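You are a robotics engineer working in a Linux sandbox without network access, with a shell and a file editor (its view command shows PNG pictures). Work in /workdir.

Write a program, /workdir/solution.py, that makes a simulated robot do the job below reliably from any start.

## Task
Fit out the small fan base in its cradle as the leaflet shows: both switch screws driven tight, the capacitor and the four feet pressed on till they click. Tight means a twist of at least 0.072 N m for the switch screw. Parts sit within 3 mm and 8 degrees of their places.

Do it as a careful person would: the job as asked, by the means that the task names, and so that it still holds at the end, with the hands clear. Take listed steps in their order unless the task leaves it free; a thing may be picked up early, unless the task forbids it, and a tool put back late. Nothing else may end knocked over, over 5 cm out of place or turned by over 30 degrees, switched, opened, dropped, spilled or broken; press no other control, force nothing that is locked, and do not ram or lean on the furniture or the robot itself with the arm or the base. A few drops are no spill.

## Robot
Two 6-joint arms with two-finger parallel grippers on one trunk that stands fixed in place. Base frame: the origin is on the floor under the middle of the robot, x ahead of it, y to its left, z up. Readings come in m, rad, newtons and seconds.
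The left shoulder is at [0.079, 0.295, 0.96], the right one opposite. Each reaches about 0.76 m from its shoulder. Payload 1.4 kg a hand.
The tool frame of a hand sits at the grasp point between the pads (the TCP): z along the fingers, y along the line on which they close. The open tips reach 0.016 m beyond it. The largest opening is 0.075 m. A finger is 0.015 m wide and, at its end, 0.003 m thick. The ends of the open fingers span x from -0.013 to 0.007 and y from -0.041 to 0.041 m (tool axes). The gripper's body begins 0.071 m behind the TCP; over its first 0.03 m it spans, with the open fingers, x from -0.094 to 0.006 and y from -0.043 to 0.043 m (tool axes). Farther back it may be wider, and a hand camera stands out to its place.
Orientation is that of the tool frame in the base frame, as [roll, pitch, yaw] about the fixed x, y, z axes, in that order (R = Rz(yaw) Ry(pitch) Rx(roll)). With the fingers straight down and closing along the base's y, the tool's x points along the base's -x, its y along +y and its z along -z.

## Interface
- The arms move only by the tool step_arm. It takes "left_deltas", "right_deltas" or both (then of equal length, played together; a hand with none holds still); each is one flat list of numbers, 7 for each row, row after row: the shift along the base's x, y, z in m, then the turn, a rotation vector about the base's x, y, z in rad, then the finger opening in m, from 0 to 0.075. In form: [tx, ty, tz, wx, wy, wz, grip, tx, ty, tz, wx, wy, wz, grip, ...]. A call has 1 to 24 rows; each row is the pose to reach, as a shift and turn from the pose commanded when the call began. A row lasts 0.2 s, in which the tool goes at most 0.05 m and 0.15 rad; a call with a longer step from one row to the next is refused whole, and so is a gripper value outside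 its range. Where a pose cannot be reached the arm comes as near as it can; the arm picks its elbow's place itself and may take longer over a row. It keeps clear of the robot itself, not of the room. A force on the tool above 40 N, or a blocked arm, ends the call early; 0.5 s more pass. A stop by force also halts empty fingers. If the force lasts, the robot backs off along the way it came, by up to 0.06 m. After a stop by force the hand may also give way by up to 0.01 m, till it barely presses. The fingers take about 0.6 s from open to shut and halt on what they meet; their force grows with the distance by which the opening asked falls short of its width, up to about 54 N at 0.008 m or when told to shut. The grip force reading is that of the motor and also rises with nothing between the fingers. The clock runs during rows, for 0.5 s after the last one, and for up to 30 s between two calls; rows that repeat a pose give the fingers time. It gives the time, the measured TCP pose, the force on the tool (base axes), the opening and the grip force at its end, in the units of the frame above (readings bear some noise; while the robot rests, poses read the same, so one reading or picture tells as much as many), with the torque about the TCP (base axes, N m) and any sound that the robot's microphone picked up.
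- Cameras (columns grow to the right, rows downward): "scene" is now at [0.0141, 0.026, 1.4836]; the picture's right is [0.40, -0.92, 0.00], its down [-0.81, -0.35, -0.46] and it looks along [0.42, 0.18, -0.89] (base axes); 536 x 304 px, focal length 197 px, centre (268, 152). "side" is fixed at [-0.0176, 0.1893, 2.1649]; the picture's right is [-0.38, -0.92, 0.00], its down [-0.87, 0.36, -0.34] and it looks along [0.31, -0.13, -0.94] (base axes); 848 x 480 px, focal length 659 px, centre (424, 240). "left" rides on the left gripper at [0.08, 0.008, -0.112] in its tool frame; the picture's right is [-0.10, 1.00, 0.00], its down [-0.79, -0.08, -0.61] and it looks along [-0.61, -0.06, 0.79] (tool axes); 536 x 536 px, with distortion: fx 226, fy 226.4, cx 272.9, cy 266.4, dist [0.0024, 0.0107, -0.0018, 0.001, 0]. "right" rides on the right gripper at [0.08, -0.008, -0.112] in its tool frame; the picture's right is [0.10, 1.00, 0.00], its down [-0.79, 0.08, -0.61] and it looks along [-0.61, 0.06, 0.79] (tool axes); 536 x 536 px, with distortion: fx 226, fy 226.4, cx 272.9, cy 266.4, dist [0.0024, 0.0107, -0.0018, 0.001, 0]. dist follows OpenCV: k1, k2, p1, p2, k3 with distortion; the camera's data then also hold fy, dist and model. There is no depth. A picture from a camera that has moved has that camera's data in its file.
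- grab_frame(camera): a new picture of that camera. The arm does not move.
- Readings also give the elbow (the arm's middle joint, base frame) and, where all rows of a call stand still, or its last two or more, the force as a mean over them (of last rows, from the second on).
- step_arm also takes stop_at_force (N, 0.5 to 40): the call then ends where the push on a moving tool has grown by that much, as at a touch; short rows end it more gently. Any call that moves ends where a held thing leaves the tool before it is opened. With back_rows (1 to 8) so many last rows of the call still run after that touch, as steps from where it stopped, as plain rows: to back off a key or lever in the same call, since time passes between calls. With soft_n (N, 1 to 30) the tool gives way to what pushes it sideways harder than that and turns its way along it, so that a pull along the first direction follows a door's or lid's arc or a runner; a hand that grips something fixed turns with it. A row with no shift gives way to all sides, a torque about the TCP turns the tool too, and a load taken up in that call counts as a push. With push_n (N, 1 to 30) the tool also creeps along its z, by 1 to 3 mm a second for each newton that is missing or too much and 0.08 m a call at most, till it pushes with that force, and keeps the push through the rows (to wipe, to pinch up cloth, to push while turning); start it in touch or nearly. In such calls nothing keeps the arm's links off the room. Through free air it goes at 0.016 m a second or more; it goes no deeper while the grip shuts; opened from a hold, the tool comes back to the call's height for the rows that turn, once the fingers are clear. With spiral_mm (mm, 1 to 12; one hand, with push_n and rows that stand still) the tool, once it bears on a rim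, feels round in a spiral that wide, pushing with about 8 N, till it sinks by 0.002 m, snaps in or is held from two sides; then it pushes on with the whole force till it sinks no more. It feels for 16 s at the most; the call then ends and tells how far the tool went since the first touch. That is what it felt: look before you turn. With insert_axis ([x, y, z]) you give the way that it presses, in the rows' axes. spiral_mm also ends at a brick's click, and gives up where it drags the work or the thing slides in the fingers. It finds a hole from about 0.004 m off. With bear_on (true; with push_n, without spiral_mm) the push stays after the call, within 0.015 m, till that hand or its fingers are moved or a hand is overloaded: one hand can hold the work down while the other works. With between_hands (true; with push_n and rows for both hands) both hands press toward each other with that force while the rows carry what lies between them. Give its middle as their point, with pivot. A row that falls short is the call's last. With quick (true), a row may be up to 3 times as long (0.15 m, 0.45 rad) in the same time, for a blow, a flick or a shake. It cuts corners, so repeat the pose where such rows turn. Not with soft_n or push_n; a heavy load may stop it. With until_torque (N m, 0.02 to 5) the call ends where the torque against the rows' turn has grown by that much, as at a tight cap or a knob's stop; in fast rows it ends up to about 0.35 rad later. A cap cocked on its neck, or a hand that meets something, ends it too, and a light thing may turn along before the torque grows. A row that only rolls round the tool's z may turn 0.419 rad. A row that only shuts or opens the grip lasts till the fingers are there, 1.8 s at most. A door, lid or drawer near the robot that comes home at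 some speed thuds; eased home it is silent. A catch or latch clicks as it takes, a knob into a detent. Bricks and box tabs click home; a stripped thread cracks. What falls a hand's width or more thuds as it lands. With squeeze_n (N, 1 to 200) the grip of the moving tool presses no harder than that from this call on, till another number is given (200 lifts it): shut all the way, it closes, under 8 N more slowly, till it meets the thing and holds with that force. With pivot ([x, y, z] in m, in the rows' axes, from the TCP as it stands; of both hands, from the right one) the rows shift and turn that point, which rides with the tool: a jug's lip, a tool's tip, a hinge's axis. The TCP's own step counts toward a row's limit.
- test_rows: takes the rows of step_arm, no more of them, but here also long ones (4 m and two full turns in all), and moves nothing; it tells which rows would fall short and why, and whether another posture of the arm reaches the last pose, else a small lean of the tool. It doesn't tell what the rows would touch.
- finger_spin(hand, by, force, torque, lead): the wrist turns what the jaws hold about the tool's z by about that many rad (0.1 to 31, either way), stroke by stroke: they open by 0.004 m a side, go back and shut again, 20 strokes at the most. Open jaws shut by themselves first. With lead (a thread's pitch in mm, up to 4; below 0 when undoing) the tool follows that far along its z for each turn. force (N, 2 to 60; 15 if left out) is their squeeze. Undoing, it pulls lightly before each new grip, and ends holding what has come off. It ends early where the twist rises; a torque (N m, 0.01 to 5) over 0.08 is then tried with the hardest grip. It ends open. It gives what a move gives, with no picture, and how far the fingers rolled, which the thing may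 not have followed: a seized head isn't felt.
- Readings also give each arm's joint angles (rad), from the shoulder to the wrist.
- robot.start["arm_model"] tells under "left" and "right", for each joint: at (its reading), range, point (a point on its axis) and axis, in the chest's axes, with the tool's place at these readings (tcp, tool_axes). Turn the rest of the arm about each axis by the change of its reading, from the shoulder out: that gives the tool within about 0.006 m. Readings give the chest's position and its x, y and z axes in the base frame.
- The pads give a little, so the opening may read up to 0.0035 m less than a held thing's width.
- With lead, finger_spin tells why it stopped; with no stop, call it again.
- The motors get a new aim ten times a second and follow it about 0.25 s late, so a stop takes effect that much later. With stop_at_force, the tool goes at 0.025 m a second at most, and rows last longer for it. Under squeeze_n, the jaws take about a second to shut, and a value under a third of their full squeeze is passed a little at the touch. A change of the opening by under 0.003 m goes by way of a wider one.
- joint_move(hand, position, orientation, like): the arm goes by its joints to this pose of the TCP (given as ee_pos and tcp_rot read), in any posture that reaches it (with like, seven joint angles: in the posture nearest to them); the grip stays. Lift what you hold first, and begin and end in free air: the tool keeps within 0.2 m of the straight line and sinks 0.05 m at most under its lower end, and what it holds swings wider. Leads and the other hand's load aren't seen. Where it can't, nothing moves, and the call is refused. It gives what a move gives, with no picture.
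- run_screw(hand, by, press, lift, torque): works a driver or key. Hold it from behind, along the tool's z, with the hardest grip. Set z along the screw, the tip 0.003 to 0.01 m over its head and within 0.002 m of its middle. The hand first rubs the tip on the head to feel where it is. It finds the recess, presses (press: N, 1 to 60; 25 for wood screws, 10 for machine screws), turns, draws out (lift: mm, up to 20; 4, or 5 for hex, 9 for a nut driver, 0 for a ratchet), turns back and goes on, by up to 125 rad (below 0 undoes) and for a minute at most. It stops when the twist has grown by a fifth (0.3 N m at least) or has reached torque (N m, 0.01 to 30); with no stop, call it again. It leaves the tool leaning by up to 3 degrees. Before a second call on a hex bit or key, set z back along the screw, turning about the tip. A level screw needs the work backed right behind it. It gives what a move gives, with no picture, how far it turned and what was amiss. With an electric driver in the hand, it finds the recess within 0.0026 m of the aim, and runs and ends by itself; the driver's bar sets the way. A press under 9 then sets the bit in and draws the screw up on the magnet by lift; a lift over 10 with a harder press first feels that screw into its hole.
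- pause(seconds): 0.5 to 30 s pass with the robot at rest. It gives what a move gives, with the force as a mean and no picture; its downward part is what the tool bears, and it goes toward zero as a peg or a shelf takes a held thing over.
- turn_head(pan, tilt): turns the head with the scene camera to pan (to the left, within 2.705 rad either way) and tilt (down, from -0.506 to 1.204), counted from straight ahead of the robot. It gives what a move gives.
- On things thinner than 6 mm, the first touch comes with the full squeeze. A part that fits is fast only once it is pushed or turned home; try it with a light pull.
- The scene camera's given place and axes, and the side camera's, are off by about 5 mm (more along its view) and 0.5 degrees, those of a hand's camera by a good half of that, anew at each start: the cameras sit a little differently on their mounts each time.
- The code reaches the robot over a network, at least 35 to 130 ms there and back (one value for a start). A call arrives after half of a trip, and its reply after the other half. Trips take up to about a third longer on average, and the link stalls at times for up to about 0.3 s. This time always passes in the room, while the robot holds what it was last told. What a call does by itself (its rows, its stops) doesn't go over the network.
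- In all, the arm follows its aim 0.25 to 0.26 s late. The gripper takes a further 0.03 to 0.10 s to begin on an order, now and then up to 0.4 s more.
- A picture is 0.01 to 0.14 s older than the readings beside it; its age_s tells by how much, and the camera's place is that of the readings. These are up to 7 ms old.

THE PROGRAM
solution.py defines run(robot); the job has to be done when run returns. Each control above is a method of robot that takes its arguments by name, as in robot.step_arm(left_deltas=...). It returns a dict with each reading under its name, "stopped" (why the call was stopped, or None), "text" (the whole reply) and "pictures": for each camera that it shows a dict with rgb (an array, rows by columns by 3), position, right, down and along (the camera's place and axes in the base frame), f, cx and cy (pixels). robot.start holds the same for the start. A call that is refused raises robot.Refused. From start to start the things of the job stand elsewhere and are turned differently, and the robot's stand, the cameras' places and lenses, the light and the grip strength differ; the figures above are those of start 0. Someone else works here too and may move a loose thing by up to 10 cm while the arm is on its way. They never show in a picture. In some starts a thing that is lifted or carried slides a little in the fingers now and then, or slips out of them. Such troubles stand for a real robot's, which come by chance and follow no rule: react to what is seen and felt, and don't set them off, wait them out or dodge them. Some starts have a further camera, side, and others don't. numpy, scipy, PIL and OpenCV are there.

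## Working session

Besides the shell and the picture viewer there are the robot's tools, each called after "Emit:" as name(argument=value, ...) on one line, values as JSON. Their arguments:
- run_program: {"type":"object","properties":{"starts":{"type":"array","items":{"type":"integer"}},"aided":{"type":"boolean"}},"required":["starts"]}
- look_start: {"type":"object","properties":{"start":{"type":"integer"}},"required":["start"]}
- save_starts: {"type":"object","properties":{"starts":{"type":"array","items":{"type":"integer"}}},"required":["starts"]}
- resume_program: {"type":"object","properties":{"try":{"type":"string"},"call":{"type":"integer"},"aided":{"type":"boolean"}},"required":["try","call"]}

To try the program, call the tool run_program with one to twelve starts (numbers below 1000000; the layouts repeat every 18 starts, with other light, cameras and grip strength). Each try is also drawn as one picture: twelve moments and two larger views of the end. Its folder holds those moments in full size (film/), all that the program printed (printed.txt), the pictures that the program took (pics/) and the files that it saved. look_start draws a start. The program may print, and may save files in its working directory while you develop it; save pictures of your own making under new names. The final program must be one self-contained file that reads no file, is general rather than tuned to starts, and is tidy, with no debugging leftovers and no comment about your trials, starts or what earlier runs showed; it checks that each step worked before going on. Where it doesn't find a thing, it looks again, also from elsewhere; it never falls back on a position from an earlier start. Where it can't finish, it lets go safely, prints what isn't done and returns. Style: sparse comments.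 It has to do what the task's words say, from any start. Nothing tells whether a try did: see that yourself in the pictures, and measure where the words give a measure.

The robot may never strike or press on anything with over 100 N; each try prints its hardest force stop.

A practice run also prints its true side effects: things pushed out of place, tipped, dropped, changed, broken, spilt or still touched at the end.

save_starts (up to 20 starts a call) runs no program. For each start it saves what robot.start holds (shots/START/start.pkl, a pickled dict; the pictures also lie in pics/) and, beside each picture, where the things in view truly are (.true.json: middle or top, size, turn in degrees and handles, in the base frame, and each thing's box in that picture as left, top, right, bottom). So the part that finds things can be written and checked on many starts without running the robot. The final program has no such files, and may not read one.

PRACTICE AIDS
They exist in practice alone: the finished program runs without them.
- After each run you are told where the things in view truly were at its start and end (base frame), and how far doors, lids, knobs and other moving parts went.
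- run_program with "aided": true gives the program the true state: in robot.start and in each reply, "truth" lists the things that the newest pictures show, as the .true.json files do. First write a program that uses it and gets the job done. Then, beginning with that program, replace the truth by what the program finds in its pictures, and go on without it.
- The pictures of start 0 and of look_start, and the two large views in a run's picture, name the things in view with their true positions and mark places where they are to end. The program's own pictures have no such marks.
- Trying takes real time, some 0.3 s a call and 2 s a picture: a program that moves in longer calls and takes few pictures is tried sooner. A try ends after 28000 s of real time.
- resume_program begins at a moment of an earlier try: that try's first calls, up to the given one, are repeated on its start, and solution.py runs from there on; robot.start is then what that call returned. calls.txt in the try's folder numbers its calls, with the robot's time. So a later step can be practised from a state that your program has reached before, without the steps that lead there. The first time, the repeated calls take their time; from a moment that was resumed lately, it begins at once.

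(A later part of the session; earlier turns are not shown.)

View /workdir/tmp/side0.png

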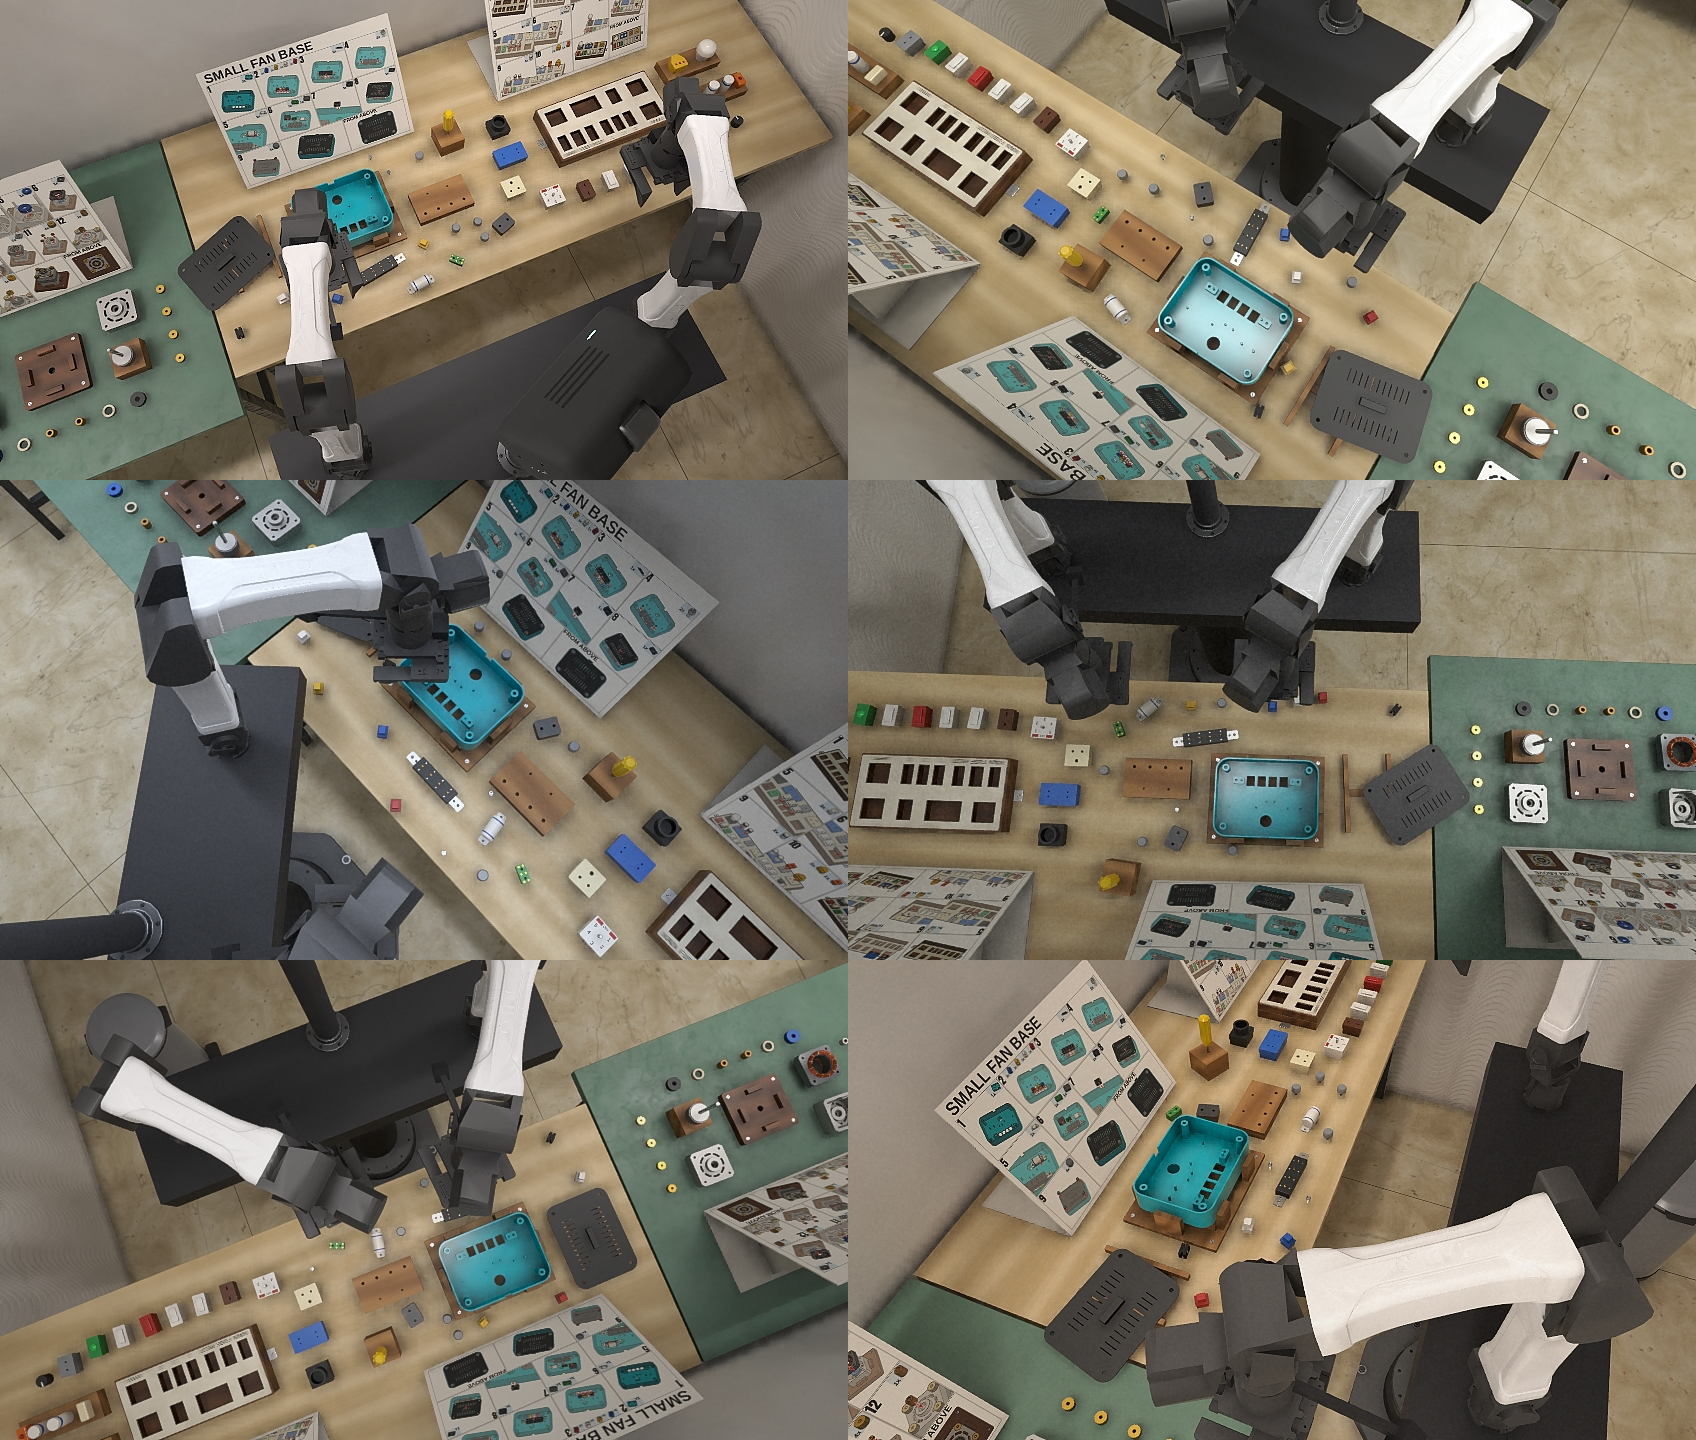

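View /workdir/tmp/side1.png

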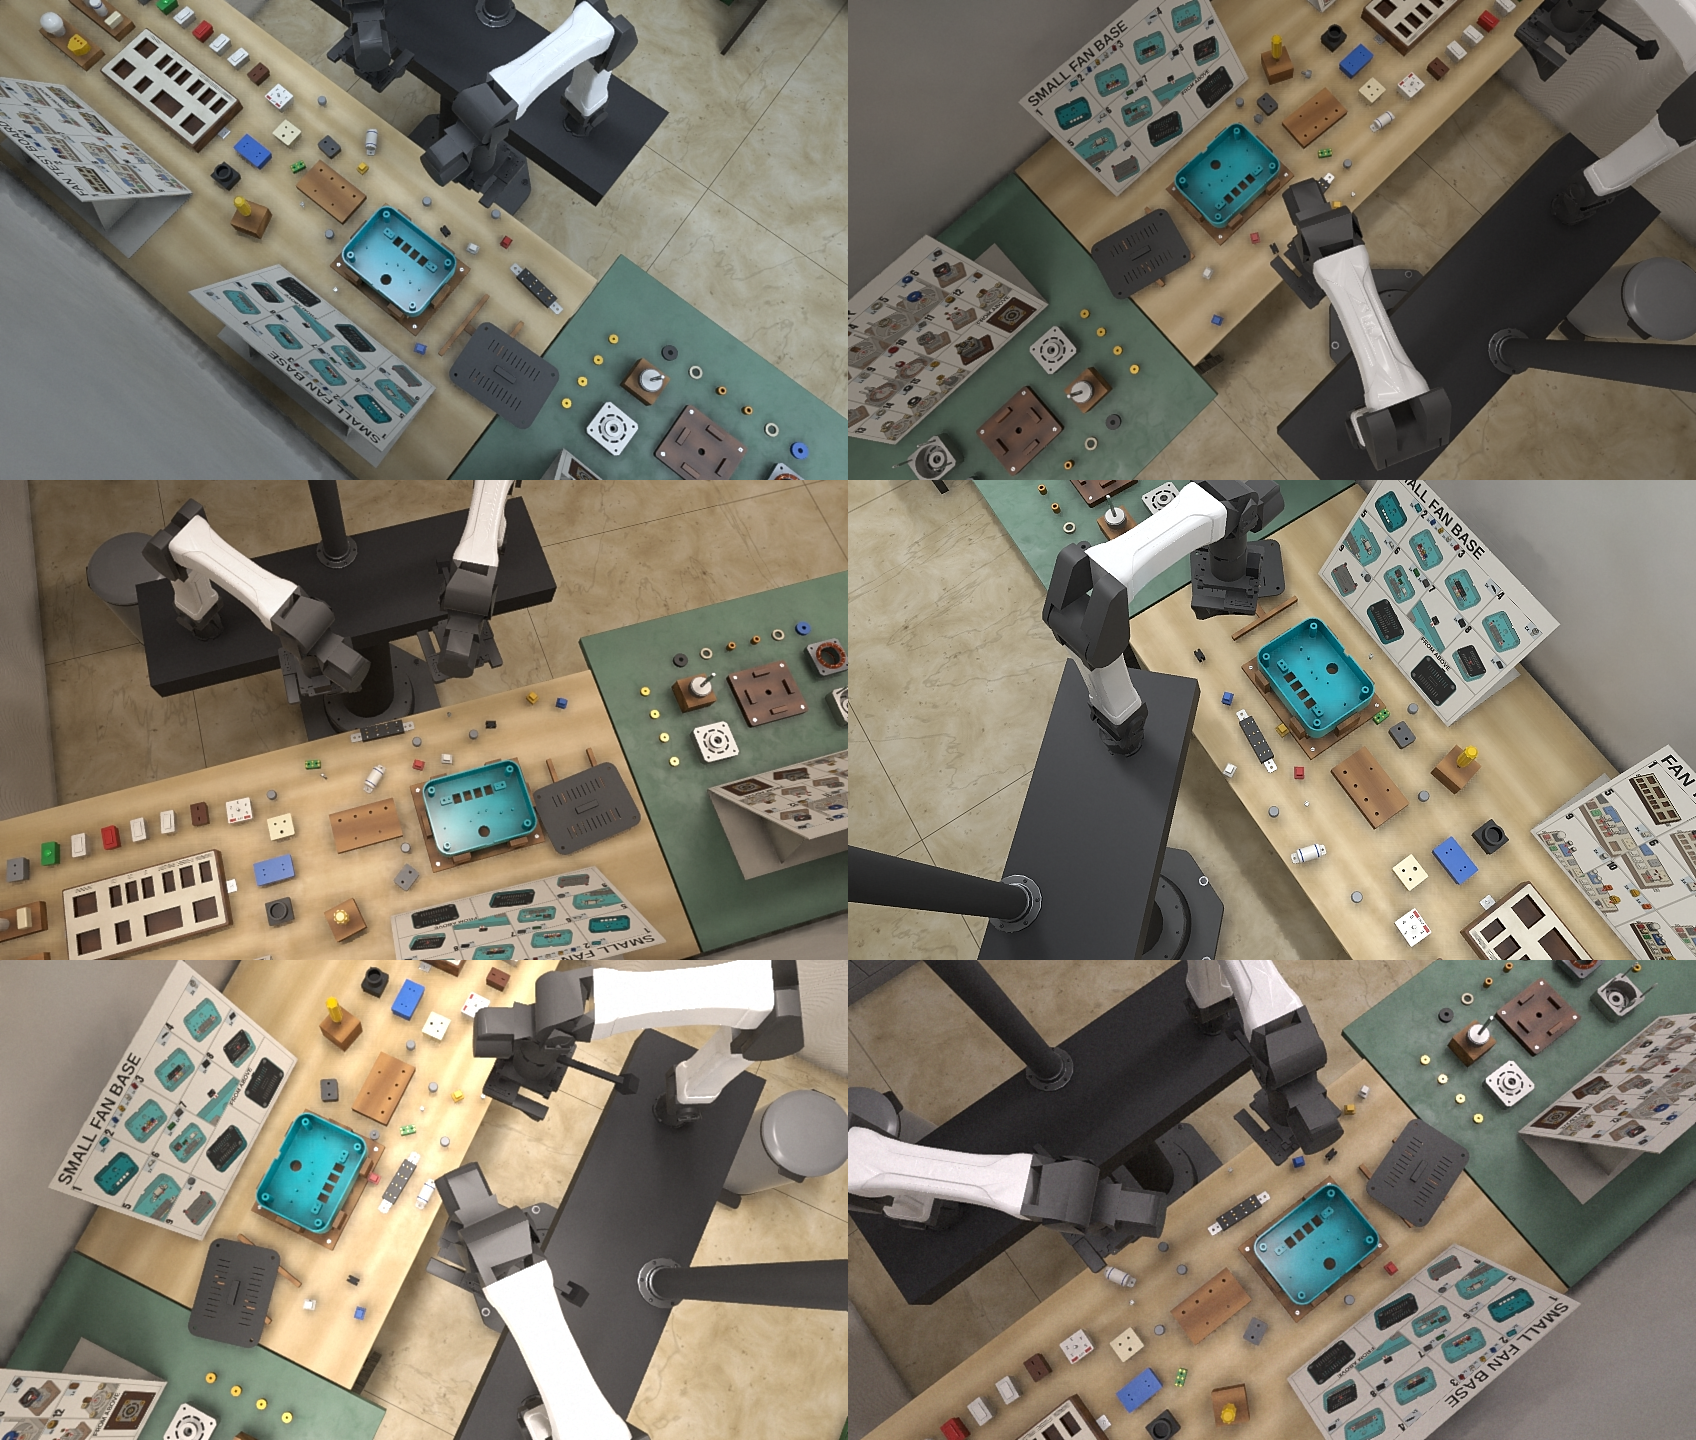

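View /workdir/tmp/side2.png

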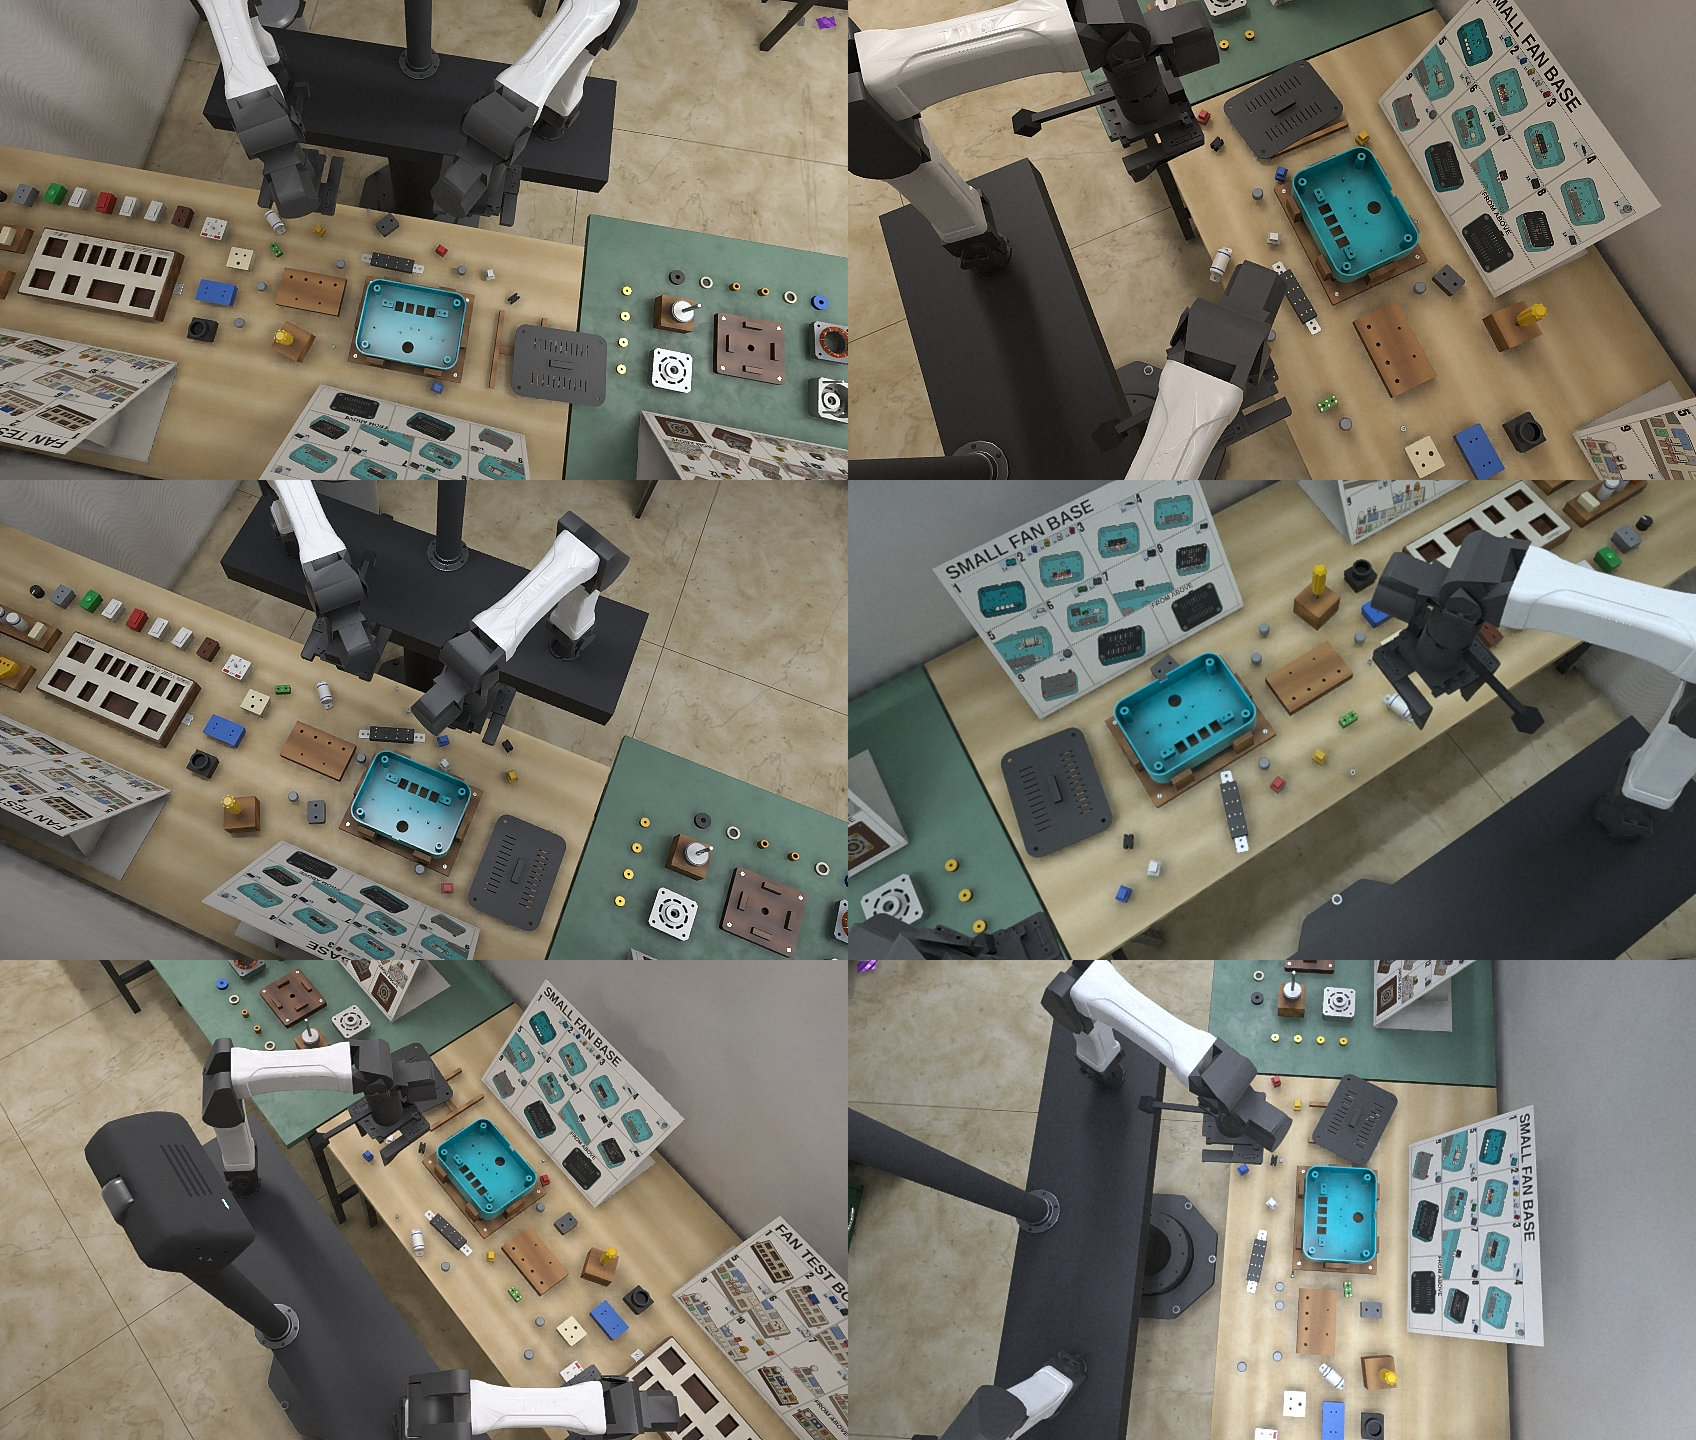

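```bash
cd /workdir; cat > tmp/bp.py <<'E'
import json,sys,numpy as np
def bp(j,u,v,z=0.74):
    c=json.load(open(j))
    d=np.array(c['along'])+np.array(c['right'])*(u-c['cx'])/c['f']+np.array(c['down'])*(v-c['cy'])/c['f']
    p=np.array(c['position']); return p+d*(z-p[2])/d[2]
j='shots/0/pics/000_side.json'
for uv in [(247,187),(413,130),(448,135),(441,199),(238,375),(161,141),(830,138)]:
    print(uv,bp(j,*uv).round(3))
print(bp(j,197,72,0.98),bp(j,388,13,0.98))
E
python3 tmp/bp.py
python3 -c "
import json,glob,os
for s in range(18):
    fs=sorted(glob.glob(f'shots/{s}/pics/*.true.json'))
    allt={}
    for f in fs:
        for t in json.load(open(f))['things']:
            allt[(t['name'],tuple(t['centre']))]=t
    print(s,len(fs),len(allt),[(t['name'],t['centre'],t['yaw'],t['tilt']) for t in allt.values() if 'base' in t['name'] or t['tilt']>3 or not any(k in t['name'] for k in ('key','switch','weight','block','grommet','capac','foot'))])
"
```

```text
(247, 187) [0.74  0.328 0.74 ]
(413, 130) [ 0.73  -0.093  0.74 ]
(448, 135) [ 0.685 -0.166  0.74 ]
(441, 199) [ 0.536 -0.084  0.74 ]
(238, 375) [0.326 0.477 0.74 ]
(161, 141) [0.937 0.484 0.74 ]
(830, 138) [ 0.321 -1.021  0.74 ]
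[0.9065416  0.32200625 0.98      ] [ 0.89237801 -0.10410342  0.98      ]
0 4 16 [('vented base plate', [0.572, 0.422, 0.758], -69.0, 6)]
1 4 16 [('vented base plate', [0.546, 0.43, 0.757], 102.0, 6)]
2 4 16 [('vented base plate', [0.248, 0.639, 0.757], 67.0, 6), ('small fan base', [0.442, 0.428, 0.787], -45.0, 0)]
3 4 16 [('vented base plate', [0.493, 0.448, 0.755], 123.0, 4)]
4 4 16 [('vented base plate', [0.553, 0.364, 0.758], 1.0, 0)]
5 4 16 [('vented base plate', [0.631, 0.324, 0.757], -104.0, 6)]
6 4 16 [('vented base plate', [0.554, 0.496, 0.755], 95.0, 5), ('small fan base', [0.515, 0.19, 0.787], -90.0, 0)]
7 4 16 [('vented base plate', [0.633, 0.397, 0.758], -104.0, 0), ('push-in foot', [0.684, -0.014, 0.748], 56.0, 58), ('push-in foot', [0.683, -0.176, 0.75], 119.0, 90)]
8 4 16 [('vented base plate', [0.614, 0.36, 0.758], 97.0, 0), ('switch screw', [0.405, -0.145, 0.743], -23.0, 78)]
9 4 16 [('vented base plate', [0.174, 0.73, 0.756], 16.0, 5), ('plate rest', [0.219, 0.665, 0.746], -45.0, 0)]
10 4 16 [('vented base plate', [0.656, 0.363, 0.758], -76.0, 0), ('push-in foot', [0.554, -0.04, 0.752], 137.0, 180)]
11 4 16 [('vented base plate', [0.528, 0.45, 0.758], 107.0, 0)]
12 4 16 [('vented base plate', [0.534, 0.401, 0.755], -87.0, 5)]
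13 4 16 [('vented base plate', [0.608, 0.396, 0.758], 9.0, 0)]
14 4 16 [('vented base plate', [0.496, 0.376, 0.758], 0.0, 0)]
15 4 16 [('vented base plate', [0.589, 0.382, 0.758], 171.0, 0)]
16 4 16 [('vented base plate', [0.533, 0.35, 0.755], 82.0, 5)]
17 4 16 [('vented base plate', [0.602, 0.277, 0.758], 66.0, 0), ('switch screw', [0.475, -0.087, 0.743], -170.0, 78)]
```

```bash
cd /workdir; cat > solution.py <<'E'
import numpy as np, pickle, json
from scipy.spatial.transform import Rotation as Rot

def rpy(r): return Rot.from_euler('xyz', r).as_matrix()
DOWN=np.diag([-1.,1,-1])
def Rz(a): return Rot.from_rotvec([0,0,a]).as_matrix()
def Ry(a): return Rot.from_rotvec([0,a,0]).as_matrix()
class Arm:
    def __init__(s,robot,h):
        s.r=robot;s.h=h
        s.p=np.array(robot.start[h+'_ee_pos']);s.R=rpy(robot.start[h+'_tcp_rot']);s.g=0.075
    def go(s,p,R,g=None,**kw):
        if g is not None: s.g=g
        p=np.array(p,float)
        dp=p-s.p; w=Rot.from_matrix(R@s.R.T).as_rotvec()
        n=int(max(1,np.ceil(np.linalg.norm(dp)/0.04),np.ceil(np.linalg.norm(w)/0.13)))
        rows=[]
        for i in range(1,n+1): rows+=list(dp*i/n)+list(w*i/n)+[s.g]
        rows+=rows[-7:]
        o=s.r.step_arm(**{s.h+'_deltas':[float(x) for x in rows]},**kw)
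        s.p=p;s.R=R
        print('go',p.round(4),'->',o[s.h+'_ee_pos'],o[s.h+'_tcp_rot'],o['stopped'],o[s.h+'_wrist_force'],list(o['pictures']))
        return o
def run(robot):
    L=Arm(robot,'left')
    print(json.dumps(robot.start.get('truth')))
    log=[]
    def snap():
        o=robot.grab_frame(camera='left'); log.append(o); print(o['text']); return o
    o=L.go([0.50,0.22,1.02],Ry(-0.6)@DOWN);print(o['text']);print(o.keys());snap()
    for y,z,x in [(0.22,0.99,0.70),(0.12,0.99,0.70),(0.02,0.99,0.70),(0.02,0.94,0.68),(0.12,0.94,0.68),(0.22,0.94,0.68)]:
        L.go([x,y,z],Ry(-0.75)@DOWN);snap()
    L.go([0.55,0.19,0.95],DOWN);snap()
    L.go([0.62,0.19,0.90],DOWN);snap()
    pickle.dump(log,open('log.pkl','wb'))
E
```

```text
(no output)
```

Emit:
run_program(starts=[0], aided=true)

```text
start 0: the program ran to its end; ended at 12 s after 18 calls; force stops 0; side effects: none; picture: runs/003_start0/film.png
truly, at the start (base frame, m): red piano key middle [0.424, 0.286, 0.753], turned 80.0 degrees; white piano key middle [0.444, 0.33, 0.753], turned -173.0 degrees; yellow piano key middle [0.444, -0.005, 0.753], turned 131.0 degrees; blue piano key middle [0.397, 0.219, 0.753], turned 142.0 degrees; piano switch middle [0.426, 0.114, 0.751], turned -80.0 degrees; ballast weight middle [0.42, -0.194, 0.749], turned -70.0 degrees; terminal block middle [0.381, -0.06, 0.747], turned 44.0 degrees; cord grommet middle [0.408, 0.442, 0.748], turned 180.0 degrees; vented base plate middle [0.572, 0.422, 0.758], turned -69.0 degrees; switch screw middle [0.695, 0.029, 0.748], turned -19.0 degrees; switch screw middle [0.642, 0.002, 0.748], turned -19.0 degrees; run capacitor middle [0.36, 0.036, 0.753], turned -83.0 degrees; push-in foot middle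 [0.652, -0.081, 0.752], turned 26.0 degrees; push-in foot middle [0.405, -0.139, 0.752], turned 92.0 degrees; push-in foot middle [0.445, -0.14, 0.752], turned 106.0 degrees; push-in foot middle [0.45, -0.088, 0.752], turned 71.0 degrees
truly, at the end (base frame, m): red piano key middle [0.424, 0.286, 0.753], turned 80.0 degrees; white piano key middle [0.444, 0.33, 0.753], turned -173.0 degrees; yellow piano key middle [0.444, -0.005, 0.753], turned 131.0 degrees; blue piano key middle [0.397, 0.219, 0.753], turned 142.0 degrees; piano switch middle [0.426, 0.114, 0.751], turned -80.0 degrees; ballast weight middle [0.42, -0.194, 0.749], turned -70.0 degrees; terminal block middle [0.381, -0.06, 0.747], turned 44.0 degrees; cord grommet middle [0.408, 0.442, 0.748], turned 180.0 degrees; vented base plate middle [0.572, 0.422, 0.758], turned -69.0 degrees; switch screw middle [0.695, 0.029, 0.748], turned -19.0 degrees; switch screw middle [0.642, 0.002, 0.748], turned -19.0 degrees; run capacitor middle [0.36, 0.036, 0.753], turned -83.0 degrees; push-in foot middle [0.652, -0.081, 0.752], turned 26.0 degrees; push-in foot middle [0.405, -0.139, 0.752], turned 92.0 degrees; push-in foot middle [0.445, -0.14, 0.752], turned 106.0 degrees; push-in foot middle [0.45, -0.088, 0.752], turned 71.0 degrees
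lt": 0, "foot_top_z": [0.74, 0.764]}, {"name": "push-in foot", "centre": [0.445, -0.14, 0.752], "size": [0.02, 0.02, 0.024], "yaw": 106.0, "tilt": 0, "foot_top_z": [0.74, 0.764]}, {"name": "push-in foot", "centre": [0.45, -0.088, 0.752], "size": [0.02, 0.02, 0.024], "yaw": 71.0, "tilt": 0, "foot_top_z": [0.74, 0.764]}]
go [0.5  0.22 1.02] -> [0.4897, 0.2153, 1.0194] [-3.126, 0.574, -3.14] None [-7.5, 1.4, -4.7] []
t: 1.9
left_ee_pos: [0.4897, 0.2153, 1.0194]
left_tcp_rot: [-3.126, 0.574, -3.14]
left_wrist_force: [-7.5, 1.4, -4.7]
left_ft_torque: [-0.08, 0.12, 0.03]
left_finger_gap: 0.075
left_grasp_force: 0.1
left_joint angles: [0.215, 0.29, 0.0, 1.393, 0.894, 1.67, 0.182]
left_elbow: [0.153, 0.2798, 1.213]
right_ee_pos: [0.2815, -0.436, 0.9928]
right_tcp_rot: [-3.135, -0.009, 3.128]
right_wrist_force: [-0.5, 0.1, 0.6]
right_ft_torque: [-0.03, 0.02, 0.0]
right_finger_gap: 0.075
right_grasp_force: 0.0
right_joint angles: [-0.469, 0.106, 0.0, 1.665, 1.377, 1.581, -0.456]
right_elbow: [0.103, -0.3221, 1.2229]
left joints allow a turn about the tool's z of: [2.269, -1.92]
chest position: [0.0, -0.0001, 0.96]
chest axes: [[1.0, 0.0, 0.0], [0.0, 1.0, 0.0], [0.0, 0.0, 1.0]]
head pan, tilt: [0.408, 1.089]
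dict_keys(['stopped', 'text', 't', 'left_ee_pos', 'left_tcp_rot', 'left_wrist_force', 'left_ft_torque', 'left_finger_gap', 'left_grasp_force', 'left_joint angles', 'left_elbow', 'right_ee_pos', 'right_tcp_rot', 'right_wrist_force', 'right_ft_torque', 'right_finger_gap', 'right_grasp_force', 'right_joint angles', 'right_elbow', "left joints allow a turn about the tool's z of", 'chest position', 'chest axes', 'head pan, tilt', 'truth', 'pictures'])
taken
go [0.7  0.22 0.99] -> [0.6531, 0.2149, 1.0056] [-3.122, 0.745, -3.124] None [-5.2, 0.0, -1.2] []
taken
go [0.7  0.12 0.99] -> [0.6497, 0.2117, 1.0086] [-3.124, 0.739, -3.131] None [-4.2, 0.4, 0.4] []
taken
go [0.7  0.02 0.99] -> [0.6472, 0.1989, 1.0057] [-3.133, 0.733, 3.131] None [-3.2, 0.7, -0.1] []
taken
go [0.68 0.02 0.94] -> [0.6237, 0.2018, 0.9285] [3.132, 0.668, 3.124] None [10.5, -2.2, 2.1] []
taken
go [0.68 0.12 0.94] -> [0.6254, 0.302, 0.9301] [3.134, 0.679, -3.12] None [11.0, -0.5, 0.8] []
taken
go [0.68 0.22 0.94] -> [0.6259, 0.4029, 0.9474] [3.131, 0.726, -3.122] None [-6.9, -2.1, -2.3] []
taken
go [0.55 0.19 0.95] -> [0.5413, 0.3794, 0.9595] [-3.128, 0.244, -3.127] None [-3.2, 0.5, -0.6] []
taken
go [0.62 0.19 0.9 ] -> [0.5423, 0.3798, 0.9518] [-3.128, 0.225, -3.127] None [-5.6, -1.4, -0.7] []
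taken
```

```bash
cd /workdir/runs/003_start0; ls -R . | head -80; cat calls.txt | cut -c1-250; head -c 1500 printed.txt
```

```text
.:
calls.txt
film
film.png
log.pkl
pics
printed.txt
solution.py

./film:
00_0s.png
01_0s.png
02_5s.png
03_5s.png
04_5s.png
05_5s.png
06_11s.png
07_11s.png
08_11s.png
09_11s.png
10_12s.png
11_12s.png

./pics:
000_left.json
000_left.png
000_right.json
000_right.png
000_scene.json
000_scene.png
000_side.json
000_side.png
002_left.json
002_left.png
004_left.json
004_left.png
006_left.json
006_left.png
009_left.json
009_left.png
011_left.json
011_left.png
013_left.json
013_left.png
015_left.json
015_left.png
018_left.json
018_left.png
020_left.json
020_left.png
1 1.9 s step_arm
2 2.0 s grab_frame
3 3.5 s step_arm
4 3.6 s grab_frame
5 4.4 s step_arm
6 4.4 s grab_frame
7 5.2 s step_arm
8 5.3 s grab_frame
9 6.5 s step_arm
10 6.5 s grab_frame
11 7.9 s step_arm
12 8.0 s grab_frame
13 9.3 s step_arm
14 9.4 s grab_frame
15 11.0 s step_arm
16 11.0 s grab_frame
17 11.8 s step_arm
18 11.9 s grab_frame
[{"name": "red piano key", "centre": [0.424, 0.286, 0.753], "size": [0.019, 0.023, 0.026], "yaw": 80.0, "tilt": 0, "foot_top_z": [0.74, 0.766]}, {"name": "white piano key", "centre": [0.444, 0.33, 0.753], "size": [0.019, 0.023, 0.026], "yaw": -173.0, "tilt": 0, "foot_top_z": [0.74, 0.766]}, {"name": "yellow piano key", "centre": [0.444, -0.005, 0.753], "size": [0.019, 0.023, 0.026], "yaw": 131.0, "tilt": 0, "foot_top_z": [0.74, 0.766]}, {"name": "blue piano key", "centre": [0.397, 0.219, 0.753], "size": [0.019, 0.023, 0.026], "yaw": 142.0, "tilt": 0, "foot_top_z": [0.74, 0.766]}, {"name": "piano switch", "centre": [0.426, 0.114, 0.751], "size": [0.138, 0.028, 0.022], "yaw": -80.0, "tilt": 0, "foot_top_z": [0.74, 0.761]}, {"name": "ballast weight", "centre":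 [0.42, -0.194, 0.749], "size": [0.044, 0.034, 0.018], "yaw": -70.0, "tilt": 0, "foot_top_z": [0.74, 0.758]}, {"name": "terminal block", "centre": [0.381, -0.06, 0.747], "size": [0.032, 0.016, 0.014], "yaw": 44.0, "tilt": 0, "foot_top_z": [0.74, 0.754]}, {"name": "cord grommet", "centre": [0.408, 0.442, 0.748], "size": [0.022, 0.013, 0.015], "yaw": 180.0, "tilt": 0, "foot_top_z": [0.74, 0.755]}, {"name": "vented base plate", "centre": [0.572, 0.422, 0.758], "size": [0.193, 0.143, 0.012], "yaw": -69.0, "tilt": 6, "foot_top_z": [0.739, 0.776]}, {"name": "switch screw", "centre": [0.695, 0.029, 0.748], "size": [0.009, 0.009, 0.016], "yaw": -19.0, "tilt": 0, "foot_top_z": [0.74, 0.756]}, {"name": "switch screw", "centre": [0.64
```

View /workdir/runs/003_start0/film.png

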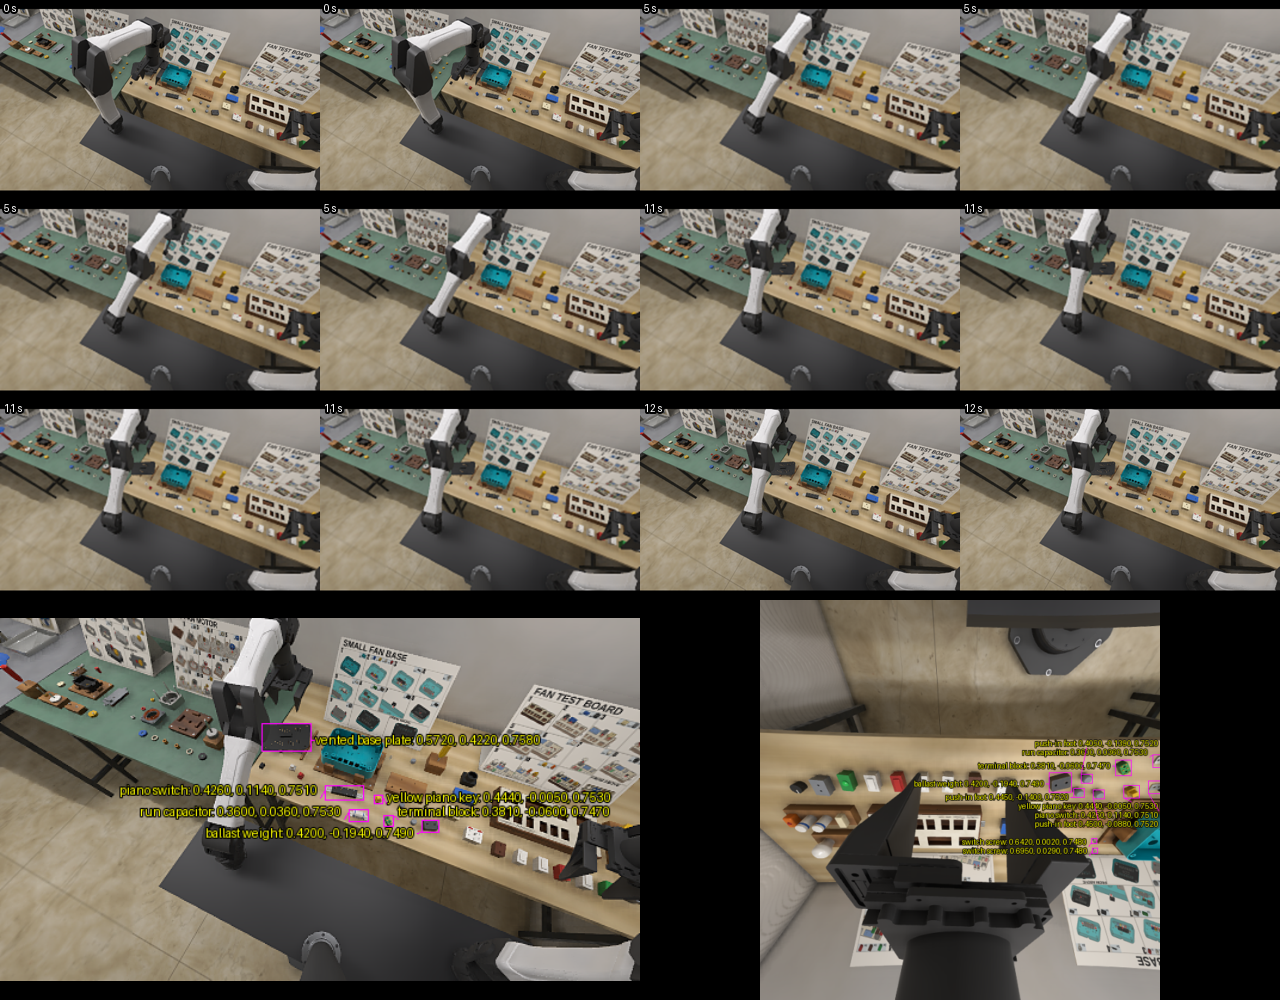

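```bash
cd /workdir; python3 -c "
from PIL import Image
W=Image.new('RGB',(536*3,536*2))
for i,n in enumerate(['002','004','009','011','013','018']):
    W.paste(Image.open(f'runs/003_start0/pics/{n}_left.png').rotate(180),((i%3)*536,(i//3)*536))
W.save('tmp/a.png')
import pickle
l=pickle.load(open('runs/003_start0/log.pkl','rb'))
print(l[0].keys()); print({k:v for k,v in l[0]['pictures']['left'].items() if k!='rgb'})
for o in l: print([t['name'] for t in o['truth']])
"
```

```text
dict_keys(['stopped', 'text', 'taken', 'truth', 'pictures'])
{'position': array([0.3618, 0.2258, 1.0693]), 'right': array([0.0902, 0.9951, 0.0393]), 'down': array([ 0.3259, -0.0668,  0.9431]), 'along': array([ 0.9411, -0.0723, -0.3303]), 'f': 226.0, 'cx': 272.9, 'cy': 266.4, 'fy': 226.4, 'dist': array([ 0.0024,  0.0107, -0.0018,  0.001 ,  0.    ]), 'model': 'radial', 'age_s': 0.044}
['white piano key', 'yellow piano key', 'blue piano key', 'piano switch', 'ballast weight', 'terminal block', 'cord grommet', 'vented base plate', 'switch screw', 'switch screw', 'run capacitor', 'push-in foot', 'push-in foot', 'push-in foot', 'push-in foot', 'small fan base']
['white piano key', 'yellow piano key', 'blue piano key', 'piano switch', 'ballast weight', 'terminal block', 'cord grommet', 'vented base plate', 'switch screw', 'switch screw', 'run capacitor', 'push-in foot', 'push-in foot', 'push-in foot', 'push-in foot', 'small fan base']
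['white piano key', 'yellow piano key', 'blue piano key', 'piano switch', 'ballast weight', 'terminal block', 'cord grommet', 'vented base plate', 'switch screw', 'switch screw', 'run capacitor', 'push-in foot', 'push-in foot', 'push-in foot', 'push-in foot', 'small fan base']
['white piano key', 'yellow piano key', 'blue piano key', 'piano switch', 'ballast weight', 'terminal block', 'cord grommet', 'vented base plate', 'switch screw', 'switch screw', 'run capacitor', 'push-in foot', 'push-in foot', 'push-in foot', 'push-in foot', 'small fan base']
['white piano key', 'yellow piano key', 'blue piano key', 'piano switch', 'ballast weight', 'terminal block', 'cord grommet', 'vented base plate', 'switch screw', 'switch screw', 'run capacitor', 'push-in foot', 'push-in foot', 'push-in foot', 'push-in foot', 'small fan base']
['white piano key', 'yellow piano key', 'blue piano key', 'piano switch', 'ballast weight', 'terminal block', 'cord grommet', 'vented base plate', 'switch screw', 'switch screw', 'run capacitor', 'push-in foot', 'push-in foot', 'push-in foot', 'push-in foot', 'plate rest']
['white piano key', 'yellow piano key', 'blue piano key', 'piano switch', 'ballast weight', 'terminal block', 'cord grommet', 'vented base plate', 'switch screw', 'switch screw', 'run capacitor', 'push-in foot', 'push-in foot', 'push-in foot', 'push-in foot', 'plate rest']
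['red piano key', 'white piano key', 'yellow piano key', 'blue piano key', 'piano switch', 'ballast weight', 'terminal block', 'cord grommet', 'vented base plate', 'switch screw', 'switch screw', 'run capacitor', 'push-in foot', 'push-in foot', 'push-in foot', 'push-in foot']
['red piano key', 'white piano key', 'yellow piano key', 'blue piano key', 'piano switch', 'ballast weight', 'terminal block', 'cord grommet', 'vented base plate', 'switch screw', 'switch screw', 'run capacitor', 'push-in foot', 'push-in foot', 'push-in foot', 'push-in foot']
```

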